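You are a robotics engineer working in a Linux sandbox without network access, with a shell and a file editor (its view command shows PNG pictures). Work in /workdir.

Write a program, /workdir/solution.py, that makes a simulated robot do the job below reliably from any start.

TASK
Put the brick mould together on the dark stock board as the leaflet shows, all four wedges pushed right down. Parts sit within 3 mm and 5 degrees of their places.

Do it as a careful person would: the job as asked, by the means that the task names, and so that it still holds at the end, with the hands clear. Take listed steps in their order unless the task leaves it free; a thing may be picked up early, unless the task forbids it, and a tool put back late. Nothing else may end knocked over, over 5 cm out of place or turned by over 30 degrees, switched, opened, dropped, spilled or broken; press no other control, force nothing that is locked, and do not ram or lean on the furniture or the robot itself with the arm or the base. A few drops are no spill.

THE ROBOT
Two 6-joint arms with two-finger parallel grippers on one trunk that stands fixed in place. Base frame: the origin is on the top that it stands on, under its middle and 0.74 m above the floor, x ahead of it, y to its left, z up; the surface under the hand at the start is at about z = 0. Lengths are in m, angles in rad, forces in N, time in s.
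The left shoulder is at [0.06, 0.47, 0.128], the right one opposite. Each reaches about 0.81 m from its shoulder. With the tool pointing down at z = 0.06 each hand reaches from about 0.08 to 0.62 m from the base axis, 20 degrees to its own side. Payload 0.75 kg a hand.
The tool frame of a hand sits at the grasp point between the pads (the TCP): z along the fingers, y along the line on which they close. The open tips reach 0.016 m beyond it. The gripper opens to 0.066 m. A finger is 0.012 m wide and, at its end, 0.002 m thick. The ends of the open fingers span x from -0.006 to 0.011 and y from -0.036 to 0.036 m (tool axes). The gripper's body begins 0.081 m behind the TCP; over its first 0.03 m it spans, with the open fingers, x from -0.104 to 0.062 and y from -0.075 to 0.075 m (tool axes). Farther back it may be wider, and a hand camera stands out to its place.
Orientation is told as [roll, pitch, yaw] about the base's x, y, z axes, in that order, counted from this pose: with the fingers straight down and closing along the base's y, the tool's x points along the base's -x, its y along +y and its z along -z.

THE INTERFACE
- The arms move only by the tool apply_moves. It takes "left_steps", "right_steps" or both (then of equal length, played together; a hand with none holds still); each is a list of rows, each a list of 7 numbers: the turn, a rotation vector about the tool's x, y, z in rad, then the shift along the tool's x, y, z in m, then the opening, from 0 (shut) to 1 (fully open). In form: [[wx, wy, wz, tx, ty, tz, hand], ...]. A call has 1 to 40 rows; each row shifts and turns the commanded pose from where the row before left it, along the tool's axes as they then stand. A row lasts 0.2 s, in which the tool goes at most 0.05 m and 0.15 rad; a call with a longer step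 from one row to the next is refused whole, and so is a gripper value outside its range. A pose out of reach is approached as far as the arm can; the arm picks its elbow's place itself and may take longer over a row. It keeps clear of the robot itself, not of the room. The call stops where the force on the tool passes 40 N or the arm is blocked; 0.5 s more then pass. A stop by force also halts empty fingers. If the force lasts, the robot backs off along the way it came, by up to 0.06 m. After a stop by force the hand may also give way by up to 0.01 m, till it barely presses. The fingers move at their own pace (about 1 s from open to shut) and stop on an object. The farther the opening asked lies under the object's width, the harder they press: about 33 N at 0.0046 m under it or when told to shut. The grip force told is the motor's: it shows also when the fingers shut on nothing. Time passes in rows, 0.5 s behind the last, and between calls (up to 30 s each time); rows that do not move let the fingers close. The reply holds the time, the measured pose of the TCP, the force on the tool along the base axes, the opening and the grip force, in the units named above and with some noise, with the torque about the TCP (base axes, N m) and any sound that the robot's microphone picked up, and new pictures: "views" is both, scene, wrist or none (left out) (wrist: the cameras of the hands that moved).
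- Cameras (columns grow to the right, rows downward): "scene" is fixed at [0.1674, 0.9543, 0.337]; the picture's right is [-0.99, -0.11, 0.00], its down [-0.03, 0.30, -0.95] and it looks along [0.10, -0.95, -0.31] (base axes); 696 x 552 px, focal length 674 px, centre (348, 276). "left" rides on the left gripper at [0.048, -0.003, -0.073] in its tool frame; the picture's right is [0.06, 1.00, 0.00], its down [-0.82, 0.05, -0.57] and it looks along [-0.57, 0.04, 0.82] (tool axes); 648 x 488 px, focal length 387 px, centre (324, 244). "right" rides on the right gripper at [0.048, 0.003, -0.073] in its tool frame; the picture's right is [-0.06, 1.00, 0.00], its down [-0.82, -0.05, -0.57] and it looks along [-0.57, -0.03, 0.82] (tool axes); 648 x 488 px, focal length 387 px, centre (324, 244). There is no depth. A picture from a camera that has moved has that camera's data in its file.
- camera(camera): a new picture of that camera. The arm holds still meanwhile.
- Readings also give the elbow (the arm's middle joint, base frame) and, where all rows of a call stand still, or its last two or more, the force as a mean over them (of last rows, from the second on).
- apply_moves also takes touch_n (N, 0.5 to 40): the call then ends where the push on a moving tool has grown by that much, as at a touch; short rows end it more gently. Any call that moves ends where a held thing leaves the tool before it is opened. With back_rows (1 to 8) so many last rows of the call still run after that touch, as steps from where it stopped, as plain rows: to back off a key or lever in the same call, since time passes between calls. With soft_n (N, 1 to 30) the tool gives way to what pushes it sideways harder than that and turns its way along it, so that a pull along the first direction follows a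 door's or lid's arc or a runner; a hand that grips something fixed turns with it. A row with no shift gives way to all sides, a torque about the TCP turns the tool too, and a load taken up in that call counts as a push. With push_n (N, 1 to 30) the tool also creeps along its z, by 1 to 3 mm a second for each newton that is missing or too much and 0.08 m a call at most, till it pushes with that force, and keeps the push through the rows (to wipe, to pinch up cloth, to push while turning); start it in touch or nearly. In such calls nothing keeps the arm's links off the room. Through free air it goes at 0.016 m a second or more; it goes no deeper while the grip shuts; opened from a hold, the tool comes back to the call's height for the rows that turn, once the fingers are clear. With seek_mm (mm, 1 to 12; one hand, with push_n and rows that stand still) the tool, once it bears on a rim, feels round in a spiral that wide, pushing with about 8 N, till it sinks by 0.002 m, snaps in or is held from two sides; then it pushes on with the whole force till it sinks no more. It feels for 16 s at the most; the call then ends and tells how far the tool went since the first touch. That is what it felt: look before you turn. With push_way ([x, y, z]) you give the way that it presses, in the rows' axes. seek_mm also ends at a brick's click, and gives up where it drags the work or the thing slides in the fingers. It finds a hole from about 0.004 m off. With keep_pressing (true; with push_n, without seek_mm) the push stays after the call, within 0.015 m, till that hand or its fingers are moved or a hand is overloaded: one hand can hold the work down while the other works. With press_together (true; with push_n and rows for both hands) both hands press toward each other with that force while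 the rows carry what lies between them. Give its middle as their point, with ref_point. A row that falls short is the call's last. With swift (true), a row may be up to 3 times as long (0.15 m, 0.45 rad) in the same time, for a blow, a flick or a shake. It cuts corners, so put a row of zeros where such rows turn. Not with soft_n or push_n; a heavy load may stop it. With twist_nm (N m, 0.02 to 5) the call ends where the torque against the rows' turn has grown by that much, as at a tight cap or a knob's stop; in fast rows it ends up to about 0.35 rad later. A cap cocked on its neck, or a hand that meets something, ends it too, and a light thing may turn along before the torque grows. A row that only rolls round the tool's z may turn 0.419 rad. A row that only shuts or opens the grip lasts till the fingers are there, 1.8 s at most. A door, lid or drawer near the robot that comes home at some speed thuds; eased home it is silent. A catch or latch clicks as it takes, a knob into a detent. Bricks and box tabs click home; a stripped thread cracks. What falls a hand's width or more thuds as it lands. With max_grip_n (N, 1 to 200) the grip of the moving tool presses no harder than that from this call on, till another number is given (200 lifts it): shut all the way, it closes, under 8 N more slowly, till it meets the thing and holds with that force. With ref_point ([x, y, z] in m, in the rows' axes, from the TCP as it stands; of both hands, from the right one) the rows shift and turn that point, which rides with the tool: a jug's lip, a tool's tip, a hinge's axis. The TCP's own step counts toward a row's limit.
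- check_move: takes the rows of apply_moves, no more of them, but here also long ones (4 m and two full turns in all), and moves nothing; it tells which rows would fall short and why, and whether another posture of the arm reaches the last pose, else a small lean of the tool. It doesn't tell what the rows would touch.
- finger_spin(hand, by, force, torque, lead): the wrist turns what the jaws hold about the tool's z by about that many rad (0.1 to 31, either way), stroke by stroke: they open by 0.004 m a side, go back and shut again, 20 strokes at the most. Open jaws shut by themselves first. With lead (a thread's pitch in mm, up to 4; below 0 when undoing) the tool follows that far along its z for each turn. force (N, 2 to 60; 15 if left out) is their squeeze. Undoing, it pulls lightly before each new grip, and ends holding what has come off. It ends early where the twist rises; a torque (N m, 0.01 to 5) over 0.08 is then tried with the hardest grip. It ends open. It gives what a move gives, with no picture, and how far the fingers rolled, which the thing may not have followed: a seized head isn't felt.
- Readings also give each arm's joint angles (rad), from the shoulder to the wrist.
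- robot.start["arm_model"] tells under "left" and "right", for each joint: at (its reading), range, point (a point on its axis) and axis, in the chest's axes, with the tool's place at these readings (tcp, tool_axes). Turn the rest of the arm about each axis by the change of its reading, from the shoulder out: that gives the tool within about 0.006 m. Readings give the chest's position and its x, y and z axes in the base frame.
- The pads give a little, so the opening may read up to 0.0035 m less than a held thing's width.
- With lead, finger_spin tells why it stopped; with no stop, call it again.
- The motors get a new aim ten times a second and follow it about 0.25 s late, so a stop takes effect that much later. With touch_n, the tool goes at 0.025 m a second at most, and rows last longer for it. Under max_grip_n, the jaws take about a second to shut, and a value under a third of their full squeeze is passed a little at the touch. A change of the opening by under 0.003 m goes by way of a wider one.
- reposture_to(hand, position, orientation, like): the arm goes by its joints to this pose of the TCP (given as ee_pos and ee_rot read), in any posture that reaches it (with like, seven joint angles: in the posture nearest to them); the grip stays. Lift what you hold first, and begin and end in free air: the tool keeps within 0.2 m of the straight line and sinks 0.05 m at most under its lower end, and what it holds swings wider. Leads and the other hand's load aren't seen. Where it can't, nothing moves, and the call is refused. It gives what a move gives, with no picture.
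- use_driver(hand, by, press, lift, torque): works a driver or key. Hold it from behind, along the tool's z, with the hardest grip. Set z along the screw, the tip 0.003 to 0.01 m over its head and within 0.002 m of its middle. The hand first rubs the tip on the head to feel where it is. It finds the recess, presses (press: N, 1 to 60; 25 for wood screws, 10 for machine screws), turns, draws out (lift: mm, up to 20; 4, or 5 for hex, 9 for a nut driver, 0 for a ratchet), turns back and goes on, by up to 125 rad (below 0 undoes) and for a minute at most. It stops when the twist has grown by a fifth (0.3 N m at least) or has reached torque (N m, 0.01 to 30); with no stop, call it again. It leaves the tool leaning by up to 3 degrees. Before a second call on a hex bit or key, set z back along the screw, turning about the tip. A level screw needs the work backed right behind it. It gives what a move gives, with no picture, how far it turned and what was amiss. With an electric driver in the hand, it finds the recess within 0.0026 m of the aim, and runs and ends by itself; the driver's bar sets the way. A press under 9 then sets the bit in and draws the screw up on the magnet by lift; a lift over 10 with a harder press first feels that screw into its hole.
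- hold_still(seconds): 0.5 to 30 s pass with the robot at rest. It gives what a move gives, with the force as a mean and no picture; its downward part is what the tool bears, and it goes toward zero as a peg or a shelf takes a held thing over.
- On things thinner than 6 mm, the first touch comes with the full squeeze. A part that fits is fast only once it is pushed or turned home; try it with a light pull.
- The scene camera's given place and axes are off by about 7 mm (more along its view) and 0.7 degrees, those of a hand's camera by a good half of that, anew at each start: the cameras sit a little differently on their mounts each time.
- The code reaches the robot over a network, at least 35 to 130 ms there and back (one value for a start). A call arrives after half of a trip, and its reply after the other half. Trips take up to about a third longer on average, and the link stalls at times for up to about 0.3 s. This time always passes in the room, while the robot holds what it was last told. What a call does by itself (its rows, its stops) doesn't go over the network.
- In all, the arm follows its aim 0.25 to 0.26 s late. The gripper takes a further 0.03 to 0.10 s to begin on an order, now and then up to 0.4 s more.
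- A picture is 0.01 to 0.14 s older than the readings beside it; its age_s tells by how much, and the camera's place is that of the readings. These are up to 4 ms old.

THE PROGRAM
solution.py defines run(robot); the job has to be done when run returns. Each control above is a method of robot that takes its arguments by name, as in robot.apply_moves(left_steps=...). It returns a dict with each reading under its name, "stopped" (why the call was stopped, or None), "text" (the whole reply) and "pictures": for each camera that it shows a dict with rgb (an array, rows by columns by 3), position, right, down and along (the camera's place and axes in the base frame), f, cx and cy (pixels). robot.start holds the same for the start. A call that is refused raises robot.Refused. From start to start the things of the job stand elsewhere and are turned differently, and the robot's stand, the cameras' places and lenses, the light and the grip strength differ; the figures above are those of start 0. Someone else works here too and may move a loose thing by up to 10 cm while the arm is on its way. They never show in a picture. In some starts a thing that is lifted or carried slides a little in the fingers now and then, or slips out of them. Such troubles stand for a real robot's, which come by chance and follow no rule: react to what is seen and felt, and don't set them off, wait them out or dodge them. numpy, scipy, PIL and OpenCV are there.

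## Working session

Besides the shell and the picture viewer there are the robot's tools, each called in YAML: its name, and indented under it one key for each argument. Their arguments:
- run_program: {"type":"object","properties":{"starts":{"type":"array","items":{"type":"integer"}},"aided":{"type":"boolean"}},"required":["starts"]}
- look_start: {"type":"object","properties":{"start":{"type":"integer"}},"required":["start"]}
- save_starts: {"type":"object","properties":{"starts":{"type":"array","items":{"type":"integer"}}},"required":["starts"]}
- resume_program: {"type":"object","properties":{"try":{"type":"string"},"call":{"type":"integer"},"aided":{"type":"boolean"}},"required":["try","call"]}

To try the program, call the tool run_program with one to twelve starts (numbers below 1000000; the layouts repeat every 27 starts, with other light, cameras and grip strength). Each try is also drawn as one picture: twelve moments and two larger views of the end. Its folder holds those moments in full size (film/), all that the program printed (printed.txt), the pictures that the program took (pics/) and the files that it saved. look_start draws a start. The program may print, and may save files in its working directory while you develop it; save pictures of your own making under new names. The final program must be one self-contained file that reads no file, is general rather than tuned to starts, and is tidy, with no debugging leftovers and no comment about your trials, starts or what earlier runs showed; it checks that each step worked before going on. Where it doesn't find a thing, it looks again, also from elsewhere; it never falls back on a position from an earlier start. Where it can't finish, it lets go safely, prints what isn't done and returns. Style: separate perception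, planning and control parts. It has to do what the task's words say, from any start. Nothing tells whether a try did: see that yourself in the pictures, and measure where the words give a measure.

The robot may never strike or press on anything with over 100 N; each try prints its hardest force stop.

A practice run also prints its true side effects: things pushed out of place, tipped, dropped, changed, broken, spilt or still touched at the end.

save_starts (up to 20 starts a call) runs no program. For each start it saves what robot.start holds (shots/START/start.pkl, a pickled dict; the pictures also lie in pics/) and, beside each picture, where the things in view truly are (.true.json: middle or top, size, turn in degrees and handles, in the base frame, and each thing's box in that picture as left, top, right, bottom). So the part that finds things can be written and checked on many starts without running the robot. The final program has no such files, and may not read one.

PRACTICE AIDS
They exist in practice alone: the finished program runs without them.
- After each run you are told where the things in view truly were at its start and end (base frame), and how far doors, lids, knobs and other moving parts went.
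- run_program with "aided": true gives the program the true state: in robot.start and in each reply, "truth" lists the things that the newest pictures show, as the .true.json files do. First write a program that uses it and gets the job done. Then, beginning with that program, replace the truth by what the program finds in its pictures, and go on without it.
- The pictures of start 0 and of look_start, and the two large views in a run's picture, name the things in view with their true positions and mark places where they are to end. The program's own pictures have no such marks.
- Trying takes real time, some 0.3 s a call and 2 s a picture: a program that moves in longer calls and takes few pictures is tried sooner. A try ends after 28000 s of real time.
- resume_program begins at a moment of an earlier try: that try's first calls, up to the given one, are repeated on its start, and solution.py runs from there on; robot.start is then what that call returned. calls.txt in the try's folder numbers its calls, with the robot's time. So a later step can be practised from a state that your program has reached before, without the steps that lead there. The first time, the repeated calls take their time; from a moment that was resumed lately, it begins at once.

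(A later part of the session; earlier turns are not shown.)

```bash
cd /workdir; cat src/m2_linkage.py src/m3a_calibration.py src/m5_control.py; cat dev/rec.py; cat tools/build.py
```

```text
class Linkage:
    """One arm's joints: waist, shoulder, elbow, forearm roll, wrist bend, tool roll."""

    LOW = np.array([-2.9, -1.5, 0.22, -1.5, 0.3, -2.95])
    HIGH = np.array([2.9, 1.36, 2.6, 1.5, 2.14, 2.95])

    def __init__(self, model, chest):
        points = np.array(model["point"]) + chest
        self.shoulder = points[1]
        self.upper = np.linalg.norm(points[3] - points[1])
        self.fore = np.linalg.norm(points[5] - points[3])
        self.hand = np.linalg.norm(np.array(model["tcp"]) + chest - points[5])

    def chain(self, q):
        """The tool's pose, the elbow's place and the wrist's place."""
        arm = rotation((0, 0, q[0])) @ rotation((0, q[1], 0))
        elbow = self.shoulder + arm[:, 2] * self.upper
        arm = arm @ rotation((0, q[2], 0))
        wrist = elbow + arm[:, 2] * self.fore
        axes = arm @ rotation((0, 0, q[3])) @ rotation((0, q[4], 0)) @ rotation((0, 0, q[5]))
        return pose(wrist + axes[:, 2] * self.hand, axes), elbow, wrist

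    def tool(self, q):
        return self.chain(q)[0]

    def joints(self, tool):
        """The elbow-up posture for a tool pose; a stretched arm where that is out of reach."""
        span = tool[:3, 3] - tool[:3, 2] * self.hand - self.shoulder
        cosine = (span @ span - self.upper ** 2 - self.fore ** 2) / (2 * self.upper * self.fore)
        elbow = np.arccos(np.clip(cosine, -1, 1))
        waist = np.arctan2(span[1], span[0])
        shoulder = (np.arctan2(np.hypot(span[0], span[1]), span[2])
                    - np.arctan2(self.fore * np.sin(elbow), self.upper + self.fore * np.cos(elbow)))
        rest = rotation((0, -shoulder - elbow, 0)) @ rotation((0, 0, -waist)) @ tool[:3, :3]
        return np.array([waist, shoulder, elbow, np.arctan2(rest[1, 2], rest[0, 2]),
                         np.arccos(np.clip(rest[2, 2], -1, 1)), np.arctan2(rest[2, 1], -rest[2, 0])])

    def slack(self, q):
        """How far the posture is from the nearest joint limit; below zero it is beyond one."""
        return min((q - self.LOW).min(), (self.HIGH - q).min())


# ======================================================================================
# Perception: calibration, pictures, fitting solids to edges, finding things
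# ======================================================================================


class Calibration:
    """Where a hand and its camera truly are in the posture that the motors report.

    The values are a shift and a turn of the arm's foot, an offset for each joint and a scale of the
    focal length. The slop is what the newest picture showed of the tool's pose beyond them.
    """

    SPREAD = np.r_[[4 * MM] * 3, [0.012] * 3, [0.03] * 6, 0.003]

    def __init__(self, linkage, mount):
        self.linkage, self.mount = linkage, mount
        self.values = np.zeros(len(self.SPREAD))
        self.information = np.diag(self.SPREAD ** -2)
        self.slop = np.zeros(6)
        self.colour_cast = np.zeros(2, np.float32)

    def _foot(self, values):
        shoulder = pose(self.linkage.shoulder)
        return nudged(shoulder, values[:6]) @ inverse(shoulder)

    def model(self, q, values):
        return self._foot(values) @ self.linkage.tool(q + values[6:12])

    def tool(self, q):
        return nudged(self.model(q, self.values), self.slop)

    def joints(self, tool):
        bare = inverse(self._foot(self.values)) @ tool @ inverse(nudged(np.eye(4), self.slop))
        return self.linkage.joints(bare) - self.values[6:12]
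# ======================================================================================
# Control: following paths with soft joints, gripping, taking pictures
# ======================================================================================

FULL_GAP = 66 * MM


def read_tool(reply, hand):
    return tool_pose(reply[f"{hand}_ee_pos"], *reply[f"{hand}_ee_rot"])


def read_mount(reply, hand):
    """The camera's nominal pose on the gripper."""
    picture = reply["pictures"][hand]
    axes = np.array([picture["right"], picture["down"], picture["along"]]).T
    camera = pose(picture["position"], Rotation.from_matrix(axes).as_matrix())
    return inverse(read_tool(reply, hand)) @ camera


class Arm:
    """One arm's state, and the lead by which its commands make up for sag and friction."""

    def __init__(self, hand, start):
        self.hand = hand
        self.linkage = Linkage(start["arm_model"][hand], np.array(start["chest position"]))
        self.calibration = Calibration(self.linkage, read_mount(start, hand))
        self.aim = read_tool(start, hand)
        self.q = self.linkage.joints(self.aim)
        self.gap = self.opening = start[f"{hand}_finger_gap"]
        self.band = np.array([2.5, 18, 7, 2, 5, 3]) * 1e-3
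        self.sag = np.zeros(6)
        self.way = np.zeros(6)

    @property
    def tool(self):
        return self.calibration.tool(self.q)

    def rows(self, path):
        rows, last = [], self.q
        for q in path:
            moving = np.abs(q - last) > 3e-4
            self.way[moving] = np.sign(q - last)[moving]
            aim = self.linkage.tool(q + self.sag + self.band * self.way)
            step = difference(self.aim, aim)
            rows.append([*map(float, step[3:]), *map(float, step[:3]), min(1.0, self.opening / FULL_GAP)])
            self.aim, last = aim, q
        return rows

    def note(self, reply):
        self.q = self.linkage.joints(read_tool(reply, self.hand))
        self.gap = reply[f"{self.hand}_finger_gap"]
import pickle,time
class Recorder:
    def __init__(s,robot):
        s._r=robot; s.start=robot.start; s.Refused=robot.Refused; s._f=open('log.pkl','wb'); s._put(('start',{},robot.start))
    def _put(s,x): pickle.dump(x,s._f); s._f.flush()
    def note(s,tag,x): s._put(('note',tag,x))
    def __getattr__(s,n):
        def call(**k):
            r=getattr(s._r,n)(**k); s._put((n,k,r)); return r
        return call
def load(path):
    out=[]
    with open(path if path.endswith('.pkl') else path+'/log.pkl','rb') as f:
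        while True:
            try: out.append(pickle.load(f))
            except (EOFError,pickle.UnpicklingError): return out
import glob,sys
src='\n\n'.join(open(f).read().rstrip('\n')+'\n' for f in sorted(glob.glob('/workdir/src/m*.py')))
open('/workdir/dev/sol.py','w').write(src)
if 'final' in sys.argv: open('/workdir/solution.py','w').write(src)
print(src.count('\n'),'lines')
```

View /workdir/start0/pics/000_scene.png

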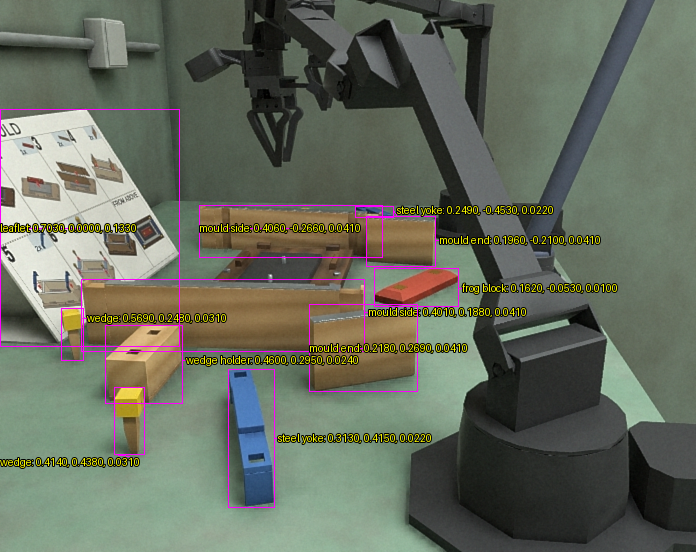

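```bash
cd /workdir; cat dev/solids.py | sed -n 1,400p
```

```text
import numpy as np, cv2
from scipy.spatial import ConvexHull
from kin import *
GREEN,WOOD,GREY,RED,BLUE,YELLOW,HIDDEN=range(7)
def hull(V):
    H=ConvexHull(V); P=[]
    for e in H.equations:
        if not any(np.abs(e-q).max()<1e-6 for q in P): P.append(e)
    P=np.array(P); on=np.abs(V@P[:,:3].T+P[:,3])<1e-7
    E=[]
    for a in range(len(P)):
        for b in range(a):
            k=np.nonzero(on[:,a]&on[:,b])[0]
            if len(k)>=2:
                d=V[k]@np.cross(P[a,:3],P[b,:3]); E.append((k[d.argmin()],k[d.argmax()],a,b))
    return P,E
class Shape:
    def __init__(s,solids,step=.003):
        s.V=np.vstack([v for v,m in solids])*1e-3
        H=[hull(np.array(v,float)*1e-3) for v,m in solids]
        K=max(len(p) for p,e in H); s.planes=np.zeros((len(H),K,4)); s.planes[:,:,3]=-1
        s.mat=np.array([m for v,m in solids]); ij=[];t=[];own=[];o=0
        for n,((P,E),(v,m)) in enumerate(zip(H,solids)):
            s.planes[n,:len(P)]=P
            for i,j,a,b in E:
                L=np.linalg.norm(s.V[o+i]-s.V[o+j])
                if L<.0025 or m==HIDDEN: continue
                k=max(1,int(round(L/(step if L<.06 else step*1.6))))
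                for u in (np.arange(k)+.5)/k: ij.append((o+i,o+j)); t.append(u); own.append((n,a,b))
            o+=len(v)
        s.ij=np.array(ij,int).reshape(-1,2); s.t=np.array(t)[:,None]; s.own=np.array(own,int).reshape(-1,3)
        s.pts=s.points(s.V); d=s.V[s.ij[:,1]]-s.V[s.ij[:,0]]; s.dirs=d/np.linalg.norm(d,axis=1)[:,None]
        s.lo,s.hi=s.V.min(0),s.V.max(0)
    def points(s,V): return V[s.ij[:,0]]*(1-s.t)+V[s.ij[:,1]]*s.t
    def cast(s,o,D):
        n=len(D); T_=np.full(n,np.inf); S=np.zeros(n,int); F=np.zeros(n,int)
        with np.errstate(all='ignore'):
            a,b=(s.lo-o)/D,(s.hi-o)/D
            k=np.nonzero(np.maximum(np.minimum(a,b).max(1),0)<=np.maximum(a,b).min(1))[0]
            if len(k):
                den=(D[k]@s.planes[:,:,:3].reshape(-1,3).T).reshape(len(k),*s.planes.shape[:2])
                t=-(s.planes[:,:,:3]@o+s.planes[:,:,3])/den
                tin=np.where(den<0,t,-np.inf); tout=np.where(den>=0,t,np.inf).min(2)
                f=tin.argmax(2); tin=tin.max(2); tin[(tin>tout)|(tin<=0)]=np.inf
                j=tin.argmin(1); r=np.arange(len(k)); T_[k]=tin[r,j]; S[k]=j; F[k]=f[r,j]
        return T_,S,F
def box(x,y,z,x2=None,y2=None):
    x2=x2 or x; y2=y2 or y
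    return np.array([(a,b,z[0]) for a in x for b in y]+[(a,b,z[1]) for a in x2 for b in y2],float)
def pm(a): return (-a,a)
def mirrored(v,xs=(1,-1),ys=(1,-1)): return [v*[a,b,1] for a in xs for b in ys]
def prism(n,c,rings,ph=0):
    a=np.arange(n)*2*np.pi/n+ph
    return np.vstack([np.c_[c[0]+r*np.cos(a),c[1]+r*np.sin(a),np.full(n,z)] for r,z in rings])
def loft(*levels):
    return np.array([(a,b,z) for z,x,y in levels for a in x for b in y],float)
DIM=dict(bw=100,bl=190,bh=20,bc=1,pw=54,pl=114,ph=30,pc=1.5,pcz=1.5,ci=73.5,cc=2.5,ccz=2.5,co=83.5,c0=60,c1=120,ch=27.5,
 s0=51.5,s1=75.5,si=176,sc=2.5,scz=2.5,so=186,sh=30.5,boltx=90,bolty=30,boltr=5.6,bolth=24.5,piny=50,pinr=4,pinr2=2.5,pinh=42,
 sl=175,st=9,sH=82,gb=3,g0=114.3,g1=131.7,gc=1.3,gc1=1.3,n0=146.3,n1=171,nz=77,liph=82,cap=1.5,
 el=60,et=8,eH=82,ec=2,ecy=2,ecz=2,ecap=1.5,
 yl=91.5,yw=11.5,yi=86,yz0=31.5,yz1=36.5,yr=40,yH=43,h0=73.2,h1=85.5,hw=6.2,
 fl=80,fw=26,fz=11,fH=20,fl2=70,fw2=16,sq=9.2,sqx=50,
 wh=10,wh2=8.2,wz0=42.3,wz1=60,wH=62,wsx=5.6,wsy=5.6,wkx=5.5,wky=5.5,wtx=2.8,wty=2.8,wk=25,
 hl=49.5,hw_=22,hH=48,hx=23,hh=7)
def build(d):
    d=type('D',(),d); S={}
    S['board']=[(box(pm(d.bw),pm(d.bl),(0,d.bh)),WOOD),
      (loft((d.bh,pm(d.pw),pm(d.pl)),(d.ph-d.pcz,pm(d.pw),pm(d.pl)),(d.ph,pm(d.pw-d.pc),pm(d.pl-d.pc))),GREY)]
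    y=(d.c0,d.c1)
    S['board']+=[(v,WOOD) for v in mirrored(loft((d.bh,(d.ci,d.co),y),(d.ch-d.ccz,(d.ci,d.co),y),(d.ch,(d.ci+d.cc,d.co),y)))]
    x=(d.s0,d.s1)
    S['board']+=[(v,WOOD) for v in mirrored(loft((d.bh,x,(d.si,d.so)),(d.sh-d.scz,x,(d.si,d.so)),(d.sh,x,(d.si+d.sc,d.so))))]
    S['board']+=[(v,GREY) for v in mirrored(prism(6,(d.boltx,d.bolty),[(d.boltr,d.bh),(d.boltr,d.bolth)]))]
    S['board']+=[(v,HIDDEN) for v in mirrored(prism(6,(0,d.piny),[(d.pinr,d.ph),(d.pinr2,d.pinh)]),xs=(1,))]
    z=d.sH-d.cap; side=[]
    for zz,m in (((0,z),WOOD),((z,d.sH),GREY)):
        c=0 if m==WOOD else 1
        side+=[(box(pm(d.n0),(-d.st,d.gb),zz),m),(box(pm(d.g0),(d.gb,d.st),zz,pm(d.g0-c*d.gc)),m)]
        side+=[(v,m) for v in mirrored(box((d.g1,d.n0),(d.gb,d.st),zz,(d.g1+c*d.gc1,d.n0)),ys=(1,))]
    side+=[(v,WOOD) for v in mirrored(box((d.n0,d.sl),pm(d.st),(0,d.nz)),ys=(1,))]
    side+=[(v,WOOD) for v in mirrored(box((d.n1,d.sl),pm(d.st),(d.nz,d.liph)),ys=(1,))]
    S['side']=side
    S['end']=[(loft((0,pm(d.el-d.ec),pm(d.et-d.ecy)),(d.ecz,pm(d.el),pm(d.et)),(d.eH-d.ecap,pm(d.el),pm(d.et))),WOOD),(box(pm(d.el),pm(d.et),(d.eH-d.ecap,d.eH)),GREY)]
    zz=(d.yz0,d.yz1)
    y=[box(pm(d.h0),pm(d.yw),zz),box(pm(d.yr),pm(d.yw),(d.yz1,d.yH))]+mirrored(box((d.h0,d.h1),(d.hw,d.yw),zz))
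    y+=mirrored(box((d.h1,d.yl),pm(d.yw),zz),ys=(1,))+mirrored(box((d.yi,d.yl),pm(d.yw),(0,d.yz0)),ys=(1,))
    S['yoke']=[(v,BLUE) for v in y]
    S['frog']=[(np.vstack([box(pm(d.fl),pm(d.fw),(0,d.fz)),box(pm(d.fl2),pm(d.fw2),(0,d.fH))[4:]]),RED)]
    S['frog']+=[(v,YELLOW) for v in mirrored(box((d.sqx-d.sq,d.sqx+d.sq),pm(d.sq),(d.fH-1,d.fH+.05)),ys=(1,))]
    S['wedge']=[(np.vstack([box(pm(d.wh),pm(d.wh),(d.wz0,d.wz1)),box(pm(d.wh2),pm(d.wh2),(0,d.wH))[4:]]),YELLOW),
       (box(pm(d.wtx),pm(d.wty),(0,d.wk),pm(d.wkx),pm(d.wky)),WOOD),(box(pm(d.wkx),pm(d.wky),(d.wk,d.wz0),pm(d.wsx),pm(d.wsy)),WOOD)]
    S['holder']=[(box(pm(d.hl),pm(d.hw_),(0,d.hH)),WOOD)]
    return S
def chroma(rgb):
    l=np.log(np.asarray(rgb,np.float32)+6); return np.stack([l[...,0]-l[...,1],l[...,2]-l[...,1]],-1)
PROTO=np.array([[-.22,-.22],[.30,-.50],[0,-.02],[.95,-.3],[-.5,.42],[.17,-1.5]],np.float32)
SPREAD=np.array([[.09,.09],[.11,.2],[.08,.1],[.25,.25],[.2,.2],[.14,.38]],np.float32)
def classify(c):
    e=-.5*(((c[...,None,:]-PROTO)/SPREAD)**2).sum(-1); e=np.exp(e-e.max(-1,keepdims=True)); return e/e.sum(-1,keepdims=True)
class View:
    def __init__(s,p,C=None,mask=None):
        s.rgb=p['rgb']; s.f=p['f']; s.c=np.array([p['cx'],p['cy']])-.5; s.C=cam_pose(p) if C is None else C
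        s.img=s.rgb.astype(np.float32); s.h,s.w=s.rgb.shape[:2]
        s.mask=np.zeros((s.h,s.w),bool) if mask is None else mask
        s.cast=np.zeros(2,np.float32)
    def project(s,P,C=None):
        C=s.C if C is None else C
        X=(P-C[:3,3])@C[:3,:3]
        return X[:,:2]/np.maximum(X[:,2:],1e-3)*s.f+s.c,X[:,2]
    def rays(s,uv): return np.c_[(uv-s.c)/s.f,np.ones(len(uv))]@s.C[:3,:3].T
    def inside(s,uv,m=3):
        ok=(uv[:,0]>m)&(uv[:,0]<s.w-1-m)&(uv[:,1]>m)&(uv[:,1]<s.h-1-m)
        k=np.nonzero(ok)[0]; ok[k]=~s.mask[uv[k,1].round().astype(int),uv[k,0].round().astype(int)]; return ok
def cast(view,things,uv):
    D=view.rays(uv); o=view.C[:3,3]; n=len(D)
    t=np.where(D[:,2]<-1e-6,-o[2]/np.minimum(D[:,2],-1e-6),9.)+1e-3; who=np.full((n,3),-1); mat=np.full(n,GREEN); nrm=np.tile([0,0,1.],(n,1))
    for i,(sh,M) in enumerate(things):
        R=M[:3,:3]; t2,S,F=sh.cast((o-M[:3,3])@R,D@R); k=t2<t
        t[k]=t2[k]; who[k]=np.c_[np.full(k.sum(),i),S[k],F[k]]; mat[k]=sh.mat[S[k]]; nrm[k]=sh.planes[S[k],F[k],:3]@R.T
    return t,who,mat,nrm
def visible(view,things,i,off=1.3):
    sh,M=things[i]; R=M[:3,:3]; P=sh.pts@R.T+M[:3,3]
    uv,z=view.project(P); o=(view.C[:3,3]-M[:3,3])@R
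    face=lambda c:(sh.planes[sh.own[:,0],sh.own[:,c],:3]*(o-sh.pts)).sum(1)>0
    k=np.nonzero((z>.02)&view.inside(uv)&(face(1)|face(2)))[0]
    d=view.project(P[k]+sh.dirs[k]@R.T*1e-3)[0]-uv[k]; L=np.linalg.norm(d,axis=1)+1e-9; d/=L[:,None]; nn=np.c_[-d[:,1],d[:,0]]
    t,who,mat,nrm=cast(view,things,np.vstack([uv[k]-nn*off,uv[k]+nn*off])); n=len(k)
    t=t.reshape(2,n); who=who.reshape(2,n,3); mat=mat.reshape(2,n); nrm=nrm.reshape(2,n,3)
    own=(who[...,0]==i)&(who[...,1]==sh.own[k,0])&((who[...,2]==sh.own[k,1])|(who[...,2]==sh.own[k,2]))
    tol=.001+8*off*z[k]/view.f
    X=view.C[:3,3]+view.rays(np.vstack([uv[k]-nn*off,uv[k]+nn*off])).reshape(2,n,3)*t[...,None]
    through=np.abs(((X-P[k])*nrm).sum(2))<1e-4
    behind=t>z[k]-1e-4
    flat=through.all(0)&((nrm[0]*nrm[1]).sum(1)>.9)&(mat[0]==mat[1])
    ok=own.any(0)&(through|behind).all(0)&~flat&(mat!=HIDDEN).all(0)&(L>.25e-3*view.f/z[k])
    return dict(k=k[ok],uv=uv[k][ok],n=nn[ok],mat=mat[:,ok],z=z[k][ok],nrm=nrm[:,ok],who=who[:,ok,0])
def search(view,e,reach):
    """offset of the best matching picture edge along each normal"""
    n=len(e['k'])
    if n==0: return np.zeros(0),np.zeros(0)
    step=.5 if reach<=4 else 1.; pad=int(2.5/step); m=int(np.ceil(reach/step))
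    s=np.arange(-m-pad,m+pad+1)*step; tang=e['n'][:,::-1]*[1,-1]
    G=e['uv'][:,None]+s[None,:,None]*e['n'][:,None]
    prof=sum(cv2.remap(view.img,(G+a*tang[:,None]).astype(np.float32),None,cv2.INTER_LINEAR,borderMode=cv2.BORDER_REPLICATE) for a in (-1.5,-.5,.5,1.5))/4
    free=view.inside(G.reshape(-1,2),1).reshape(n,-1)
    h=int(1/step); g=np.linalg.norm(np.roll(prof,-h,1)-np.roll(prof,h,1),axis=2)/np.sqrt(prof.mean(2)+20)
    p=classify(chroma(prof)-view.cast); r=np.arange(n)
    pa,pb=p[r,:,e['mat'][0]],p[r,:,e['mat'][1]]
    c=np.arange(pad,len(s)-pad); same=(e['mat'][0]==e['mat'][1])[:,None]
    like=(pa[:,c-pad]+.03)*(pb[:,c+pad]+.03)
    peak=(g[:,c]>=g[:,c-1])&(g[:,c]>g[:,c+1])&free[:,c-pad]&free[:,c+pad]
    sc=np.where(peak,np.minimum(g[:,c],4)*like*np.exp(-.5*(s[c]/reach)**2),0)
    j=sc.argmax(1); best=sc[r,j]; j=c[j]
    a,b,cc=g[r,j-1],g[r,j],g[r,j+1]
    off=s[j]+step*np.clip(.5*(a-cc)/np.minimum(a-2*b+cc,-1e-6),-.5,.5)
    w=np.clip((best-.5)/1.5,0,1)*np.where(same[:,0],.5 if reach<=4 else .1,1)
    return off,w
def draw(view,things,sc=1,idx=None):
    im=cv2.resize(view.rgb[:,:,::-1],None,fx=sc,fy=sc,interpolation=cv2.INTER_CUBIC).copy()
    for i in (range(len(things)) if idx is None else idx):
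        e=visible(view,things,i); off,w=search(view,e,2)
        for u,o,ww in zip(e['uv'],off,w):
            cv2.circle(im,tuple(((u+.5)*sc*4-2).round().astype(int)),4,(0,255,0) if ww>.1 and abs(o)<.7 else (0,255,255) if ww>.1 else (255,0,255),-1,cv2.LINE_AA,2)
    return im
def dark_fingers(rgb):
    g=cv2.GaussianBlur(rgb.astype(np.float32),(0,0),1).max(2)
    m=np.zeros(g.shape,np.uint8)
    return m
```

```bash
cd /workdir; cat tools/bundle2.py; cat tools/fingerfit2.py; cat tools/cover.py; cat solution.py; cat tools/plot.py
```

```text
exec(open('tools/bundle.py').read().split("if __name__")[0])
import scipy.sparse as sp, os
for v,C in zip(views,pickle.load(open('out/cams.pkl','rb'))): v.C=C
if os.path.exists('out/state.pkl') and len(sys.argv)>2:
    Cs,ob,dm=pickle.load(open('out/state.pkl','rb')); objs[:]=ob; dims.update(dm)
    for v,C in zip(views,Cs): v.C=C
fixed='sl st sH el et eH yl yw yH fl fw fH wh wH hl hw_ hH hx hh piny pinr pinr2 pinh bc'.split()
free=[k for k in dims if k not in fixed]
def verts(d): return {k:np.vstack([v for v,m in s])*1e-3 for k,s in build(d).items()}
k1=0.;df=0.
for reach in ([5,4,3,2,2,1.5,1.5,1.5] if len(sys.argv)<3 else [3,2,2]):
    S,things=world(); V0=verts(dims); dV={}
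    for k in free:
        V1=verts({**dims,k:dims[k]+.01}); dV[k]={n:(V1[n]-V0[n])/.01 for n in V0 if np.abs(V1[n]-V0[n]).max()>0}
    nv,no=len(views),len(objs); NP=6*nv+3*no+len(free)+2
    rowsJ=[];rs=[];ws=[]
    for a,v in enumerate(views):
        for i,(sh,M) in enumerate(things):
            e=visible(v,things,i)
            if len(e['k'])==0: continue
            off,w=search(v,e,reach); ok=w>0
            if ok.sum()==0: continue
            k=e['k'][ok]; N=e['n'][ok]; P=sh.pts[k]@M[:3,:3].T+M[:3,3]; X=(P-v.C[:3,3])@v.C[:3,:3]
            g=np.c_[N/X[:,2:],-(N*X[:,:2]).sum(1)/X[:,2]**2]*v.f; gw=g@v.C[:3,:3].T
            J=np.zeros((len(k),NP),np.float32); J[:,6*a:6*a+3]=-g; J[:,6*a+3:6*a+6]=np.cross(g,X)
            o=6*nv+3*i; J[:,o:o+2]=gw[:,:2]; J[:,o+2]=np.cross(P-M[:3,3],gw)[:,2]
            for j,name in enumerate(free):
                if objs[i][0] in dV[name]: J[:,6*nv+3*no+j]=((sh.points(dV[name][objs[i][0]])[k]@M[:3,:3].T)*gw).sum(1)
            x=X[:,:2]/X[:,2:]; J[:,-1]=(x*N).sum(1)*(x**2).sum(1)*v.f; J[:,-2]=(x*N).sum(1)*v.f
            rowsJ.append(sp.csr_matrix(J)); rs.append(-off[ok]); ws.append(w[ok]*np.minimum(2,(.17/X[:,2])**2))
    J=sp.vstack(rowsJ).astype(float); r=np.concatenate(rs); W=np.concatenate(ws)
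    Wp=np.zeros(NP); pr=np.zeros(NP); Wp[:6*nv]=np.tile([1/.02**2]*3+[1/.1**2]*3,nv)
    for i in range(1,no): Wp[6*nv+3*i:6*nv+3*i+3]=[1/.0001**2]*2+[1/.002**2]; pr[6*nv+3*i:6*nv+3*i+3]=objs[i][1]-prior[i]
    Wp[6*nv+3*no:-2]=1/1.**2; Wp[-2:]=1e12
    x=np.zeros(NP)
    for it in range(6):
        res=r+J@x; w=W/(1+(res/max(.6,reach/3))**2)**2
        H=(J.T@J.multiply(w[:,None])).toarray()+np.diag(Wp); x=-np.linalg.solve(H,J.T@(w*r)+Wp*pr)
    H2=H.copy(); H2[-1,-1]-=1e12;H2[-2,-2]-=1e12; x2=-np.linalg.solve(H2,J.T@(w*r)+Wp*pr)
    print(reach,len(r),'med',np.median(np.abs(res)).round(3),'df,k1',x2[-2:].round(4))
    for a,v in enumerate(views): v.C=nudge(v.C,x[6*a:6*a+6])
    for i in range(no): objs[i][1]=objs[i][1]+x[6*nv+3*i:6*nv+3*i+3]
    for j,k in enumerate(free): dims[k]+=x[6*nv+3*no+j]
sd=np.sqrt(np.diag(np.linalg.inv(H)))[6*nv+3*no:]
print(', '.join(f'{k}={dims[k]:.2f}({s:.2f})' for k,s in zip(free,sd)))
print(objs[0])
pickle.dump(([v.C for v in views],objs,dims),open('out/state.pkl','wb'))
for v in views:
    if 0: print(v.i,v.h_,((v.C[:3,3]-v.C0[:3,3])*1e3).round(1),np.degrees(lg(D[:3,:3])).round(1))
S,things=world()
ims=[draw(v,things) for v in views if v.i in (60,63,69,72,75,78,101,104,110)]
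cv2.imwrite('out/a.png',np.vstack([np.hstack(ims[i:i+3]) for i in range(0,9,3)]))

pickle.dump([(v.h_,log[v.i][0],log[v.i][1],{k:x for k,x in log[v.i][2].items() if k!='pictures'},v.C) for v in views],open('out/poses4.pkl','wb'))
import sys,pickle,cv2,numpy as np
sys.path.insert(0,'dev')
from kin import *
from scipy.optimize import least_squares
import scipy.sparse as sp
V=pickle.load(open('out/fing.pkl','rb'))
N={}
for h in ('left','right'):
    A=np.array([lg(v['N'][:3,:3]) for v in V if v['h']==h]).mean(0)
    N[h]=T(rv(A),[.048,-.003 if h=='left' else .003,-.073]); print(h,N[h].round(4))
nm=max(v['m'] for v in V)+1
def proj(C,P,f=386.9):
    X=(P-C[:3,3])@C[:3,:3]; return X[:,:2]/X[:,2:]*f+[323.5,243.5]
def ray(C,uv): return C[:3,:3]@np.r_[(np.array(uv)-[323.5,243.5])/386.9,1]
C=N['left']
def onplane(uv,ax,val):
    d=ray(C,uv); return C[:3,3]+d*(val-C[ax,3])/d[ax]
for n,uv in dict(P1=(199,206),P3=(193.5,171.5),P2=(188,171),P1b=(442.5,219),P3b=(451.5,186.5)).items(): print(n,onplane(uv,2,.016)*1e3)
print(onplane((97,468),1,-.037)*1e3,onplane((0,225),1,-.05)*1e3)
# P1 P3 P2 Q1 Q2  (mm; y outward from gap/2)
g0=np.array([-6,-.5,16, 6,-.5,16, 6,1,16, -15,3,-40, 12,17,-15.])
def lines(g):
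    P1,P3,P2,Q1,Q2=g.reshape(5,3)*1e-3
    return [(P1,Q1,np.linspace(.04,.98,30)),(P3,P1,np.linspace(.15,.85,8)),(Q2,P2,np.linspace(.25,.96,20)),(P2,P3,np.array([.4,.6]))]
def samples(g,gap):
    P=[];D=[]
    for s in (-1,1):
        for a,b,t in lines(g):
            a=(a+[0,gap/2,0])*[1,s,1]; b=(b+[0,gap/2,0])*[1,s,1]
            P.append(a+t[:,None]*(b-a)); D.append(np.tile((b-a)*s,(len(t),1)))
    return np.vstack(P),np.vstack(D)
def cam(v,x): return N[v['h']]@T(rv(x[3:6]*1e-3),x[:3]*1e-3)
def measure(v,g,x,reach):
    C=cam(v,x); P,D=samples(g,v['gap']); uv=proj(C,P); d=proj(C,P+D*.01)-uv; d/=np.linalg.norm(d,axis=1)[:,None]
    n=np.c_[-d[:,1],d[:,0]]
    s=np.arange(-reach-3,reach+3.1,.5); G=uv[:,None]+s[None,:,None]*n[:,None]
    im=v['p']['rgb'].astype(np.float32).mean(2)
    pr=sum(cv2.remap(im,(G+a*d[:,None]).astype(np.float32),None,cv2.INTER_LINEAR,borderMode=cv2.BORDER_REPLICATE) for a in (-1,0,1))/3
    gr=(np.roll(pr,-2,1)-np.roll(pr,2,1))*SIGN
    inner=np.roll(pr,4*SIGN,1)
    sc=gr*(inner<85); sc[:,:5]=0; sc[:,-5:]=0
    j=sc.argmax(1).clip(1,len(s)-2); r=np.arange(len(j)); a,b,c=gr[r,j-1],gr[r,j],gr[r,j+1]
    off=s[j]+.5*np.clip(.5*(a-c)/np.minimum(a-2*b+c,-1e-6),-.5,.5)
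    ok=(sc[r,j]>20)&(uv[:,0]>4)&(uv[:,0]<643)&(uv[:,1]<483)
    return uv+off[:,None]*n,n,ok
SIGN=int(sys.argv[1])
g=g0.copy(); X=np.zeros((nm,7))
for reach in (40,30,20,12,8,4,3,2):
    M=[measure(v,g,X[v['m']],reach) for v in V]
    def res(p):
        g=p[:15]; X=p[15:].reshape(-1,7); out=[]
        for v,(t,n,ok) in zip(V,M):
            P,D=samples(g,v['gap']); C=cam(v,X[v['m']]); f=386.9*(1+X[v['m'],6]*1e-3); uv=proj(C,P,f); d=proj(C,P+D*.01,f)-uv; d/=np.linalg.norm(d,axis=1)[:,None]
            e=((uv-t)*np.c_[-d[:,1],d[:,0]]).sum(1)*ok; c=max(.5,reach/4); out.append(e/np.sqrt(1+(e/c)**2)/max(1,reach/4))
        w=np.full(15,1/20.); w[[11,14]]=100
        return np.r_[np.concatenate(out),(X/[3,3,3,8,8,8,3]).ravel(),(g-g0)*w]
    ns=len(M[0][2]); S=sp.lil_matrix((ns*len(V)+nm*7+15,15+nm*7))
    for i,v in enumerate(V): S[i*ns:(i+1)*ns,:15]=1; S[i*ns:(i+1)*ns,15+7*v['m']:22+7*v['m']]=1
    for k in range(nm*7): S[ns*len(V)+k,15+k]=1
    for k in range(15): S[ns*len(V)+nm*7+k,k]=1
    p=np.r_[g,X.ravel()]
    from scipy.optimize._numdiff import approx_derivative,group_columns
    grp=group_columns(S)
    for it in range(5):
        r=res(p); J=approx_derivative(res,p,method='2-point',abs_step=1e-4,sparsity=(S,grp)); p=p-np.linalg.solve((J.T@J).toarray(),J.T@r)*.7
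    g=p[:15]; X=p[15:].reshape(-1,7)
    ok=np.concatenate([m[2] for m in M]); print(reach,ok.mean().round(2),np.median(np.abs(res(p)[:len(ok)][ok])).round(3),g.round(2))
print(X[:2].round(1)); print(X.mean(0).round(2),X.std(0).round(2))
ims=[]
for v in V[:3]+V[5:8]:
    im=v['p']['rgb'][:,:,::-1].copy()
    for u in proj(cam(v,X[v['m']]),samples(g,v['gap'])[0]): cv2.circle(im,tuple(u.round().astype(int)),1,(0,0,255),-1)
    ims.append(im)
cv2.imwrite('out/a.png',np.vstack([np.hstack(ims[:3]),np.hstack(ims[3:])]))
pickle.dump((g,X,N),open('out/fing2.pkl','wb'))
import sys,time,pickle; sys.path.insert(0,'/workdir/dev')
from sol import *
st=pickle.load(open('shots/0/start.pkl','rb'))
L=Linkage(st['arm_model']['left'],np.array([0,0,.128]))
g,X,N=pickle.load(open('/workdir/out/fing2.pkl','rb')); Mt=N['left']
A=np.array([(-2,0,16.4),(7.74,.12,16.7),(7.6,1.73,17.4),(18.3,24.1,-35),(-33.5,8.8,-70),(0,45,-60)])*1e-3
mask=np.zeros((488,648),np.uint8)
def proj(C,P):
    X=(P-C[:3,3])@C[:3,:3]; return X[:,:2]/np.maximum(X[:,2:],1e-3)*386.9+[323.5,243.5],X[:,2]
for s in (1,-1): cv2.fillConvexPoly(mask,cv2.convexHull(proj(Mt,(A+[0,.033,0])*[1,s,1])[0].astype(np.int32)),1)
mask[445:]=1; mask=cv2.dilate(mask,np.ones((31,31),np.uint8),borderValue=1)
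xs,ys=np.meshgrid(np.arange(-.01,.66,.03),np.arange(-.675,.68,.03),indexing='ij')
P=np.c_[xs.ravel(),ys.ravel(),np.full(xs.size,.03)]
ok=(np.hypot(P[:,0]-.06,np.abs(P[:,1])-.47)>.13)&(np.hypot(P[:,0],P[:,1])>.08)
wt=ok*np.where((P[:,0]>.08)&(P[:,0]<.62)&(np.abs(P[:,1])<.6),1,.2)
def info(T):
    C=T@Mt; uv,z=proj(C,P); u=uv.round().astype(int)
    v=(z>.05)&(u[:,0]>=0)&(u[:,0]<648)&(u[:,1]>=0)&(u[:,1]<488); v[v]=mask[u[v,1],u[v,0]]==0
    d=P-C[:3,3]; r=np.linalg.norm(d,axis=1); d/=r[:,None]
    w=v*np.clip((-d[:,2]-.4)/.3,0,1)*np.minimum(1,(.55/r)**2)
    I=np.concatenate([w[:,None],w[:,None]*d[:,:2]/-d[:,2:],(w*((d[:,:2]/d[:,2:])**2).sum(1))[:,None]],1).reshape(*xs.shape,4)
    return I
def mirror(I): return I[:,::-1]*[1,1,-1,1]
board=(np.abs(xs-.36)<.08)&(np.abs(ys)<.22)
def score(I):
    own=I[...,0]; I=I+mirror(I); n=I[...,0]; var=I[...,3]-(I[...,1]**2+I[...,2]**2)/(n+1e-6)
    s=(1-np.exp(-n/2))*.5+.5*(1-np.exp(-var/.6))
    return -((1-s.ravel())**2*wt).sum()/wt.sum()+.03*(1-np.exp(-own[board]/1.5)).mean(),n
rng=np.random.default_rng(0); cand=[]
while len(cand)<9000:
    q=rng.uniform([-1.6,-.9,.4,0,1,-2.8],[1.2,1,2.2,0,2.08,2.8]); T=L.tool(q); p=T[:3,3]
    if .24<p[2]<.42 and p[1]>.13 and .1<p[0]<.55 and -T[2,2]>.55: cand.append((q,info(T)))
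K=int(sys.argv[1]); sel=list(rng.integers(len(cand),size=K))
for it in range(4):
    for k in range(K):
        rest=sum(cand[j][1] for i,j in enumerate(sel) if i!=k)
        sel[k]=int(np.argmax([score(rest+c[1])[0]-.0002*c[0][5]**2 for c in cand]))
    print(score(sum(cand[j][1] for j in sel))[0])
Q=np.array([cand[j][0] for j in sel]); q0=L.joints(tool_pose((.35,.2,.25)))
best=min(itertools.permutations(range(K)),key=lambda o:np.abs(np.diff(np.vstack([q0,Q[list(o)]]),axis=0)*[2,2,1.5,1,1,1]).max(1).sum())
for j in best: print(Q[j].round(2).tolist(),L.tool(Q[j])[:3,3].round(2))
n=score(sum(cand[j][1] for j in sel))[1]
for row in (n*ok.reshape(n.shape))[::-1]: print(''.join(str(min(9,int(v+.5))) for v in row[::-1]))
import sys; sys.path.insert(0,'/workdir/dev')
from sol import *
from rec import Recorder
def run(robot):
    robot=Recorder(robot); arms=[Arm(h,robot.start) for h in HANDS]
    def send(paths,still=0):
        rows={}
        for a,P in paths.items():
            R=[]
            for T in P:
                d=difference(a.aim,T).round(4); R.append([*map(float,d[3:]),*map(float,d[:3]),1.]); a.aim=nudged(a.aim,d)
            rows[a.hand+'_steps']=R+[[0.]*6+[1.]]*still
        r=robot.apply_moves(**rows)
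        for a in arms: a.note(r)
    def line(G,n,still=0): send({a:[blend(a.aim,G[a],(k+1)/n) for k in range(n)] for a in arms},still)
    S=dict(zip(arms,(1,-1)))
    home={a:tool_pose((.38,s*.2,.19),yaw=-s*.5) for a,s in S.items()}
    line(home,14,2)
    rng=np.random.default_rng(0)
    for rep in range(5):
      for name in ('steps','dither','ditherdrop','posonly','bigdither'):
        P={a:tool_pose((.3+.03*rep,s*(.15+.03*rep),.19),yaw=-s*.5*rep) for a,s in S.items()}
        line({a:raised(P[a],.04) for a in arms},10); line(P,5)
        G={a:nudged(a.linkage.tool(a.q),rng.normal(size=6)*[.002,.002,0,.006,.006,.006]) for a in arms}
        for it in range(4):
            paths={}
            for a in arms:
                now=a.linkage.tool(a.q); drop=dict(steps=.0045,dither=0,ditherdrop=.003,posonly=.003,bigdither=.002)[name]
                G[a]=shifted(G[a],UP*(now[2,3]-G[a][2,3])); goal=G[a]
                if name=='posonly' and it>0:
                    k=np.array([0,0,.06]); goal=shifted(now,(moved(goal,k)-moved(now,k))*[1,1,0])
                aim=a.linkage.joints(a.aim)+(a.linkage.joints(goal)-a.q)*(.8 if it else 1)
                T=a.linkage.tool(aim); G[a]=raised(G[a],-drop)
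                if name in('steps','posonly'): paths[a]=[raised(T,-drop*(k+1)/3) for k in range(3)]
                else:
                    end=a.linkage.joints(raised(T,-drop)); w=np.sign(a.linkage.joints(raised(T,-.01))-aim); w[[0,3,5]]=1
                    d=w*(np.array([14,14,24,14,16,16]) if name=='bigdither' else np.array([8,8,16,8,10,10]))*1e-3
                    paths[a]=[a.linkage.tool(end-d*f) for f in (1,1,.5,0)]
            send(paths)
            for a in arms: robot.note('B'+name,dict(hand=a.hand,T=nudged(a.linkage.tool(a.q),np.r_[0,0,.06,0,0,0]),goal=nudged(G[a],np.r_[0,0,.06,0,0,0]),it=it))
import numpy as np,cv2
def plot(series,title='',w=310,h=220,line=True):
    im=np.full((h,w,3),255,np.uint8)
    X=np.concatenate([s[0] for s in series]);Y=np.concatenate([s[1] for s in series])
    x0,x1,y0,y1=X.min(),X.max()+1e-9,Y.min(),Y.max()+1e-9
    P=lambda x,y:np.c_[40+(np.asarray(x)-x0)/(x1-x0)*(w-50),h-20-(np.asarray(y)-y0)/(y1-y0)*(h-40)].astype(np.int32)
    if y0<0<y1: cv2.polylines(im,[P([x0,x1],[0,0])],False,(200,200,200))
    for (x,y),c in zip(series,[(200,0,0),(0,0,220),(0,150,0),(150,0,150),(0,150,200),(0,0,0)]*5):
        p=P(x,y)
        if line: cv2.polylines(im,[p],False,c,1,cv2.LINE_AA)
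        for q in p: cv2.circle(im,tuple(map(int,q)),2,c,-1)
    for t,p in ((f'{y1:.3g}',(0,24)),(f'{y0:.3g}',(0,h-20)),(f'{x0:.3g}',(35,h-4)),(f'{x1:.3g}',(w-45,h-4)),(title,(60,12))): cv2.putText(im,t,p,0,.4,(0,0,0))
    return im
def grid(ims,n,path='out/a.png'):
    ims=list(ims)
    while len(ims)%n: ims.append(ims[0]*0)
    cv2.imwrite(path,np.vstack([np.hstack(ims[i:i+n]) for i in range(0,len(ims),n)]))
```

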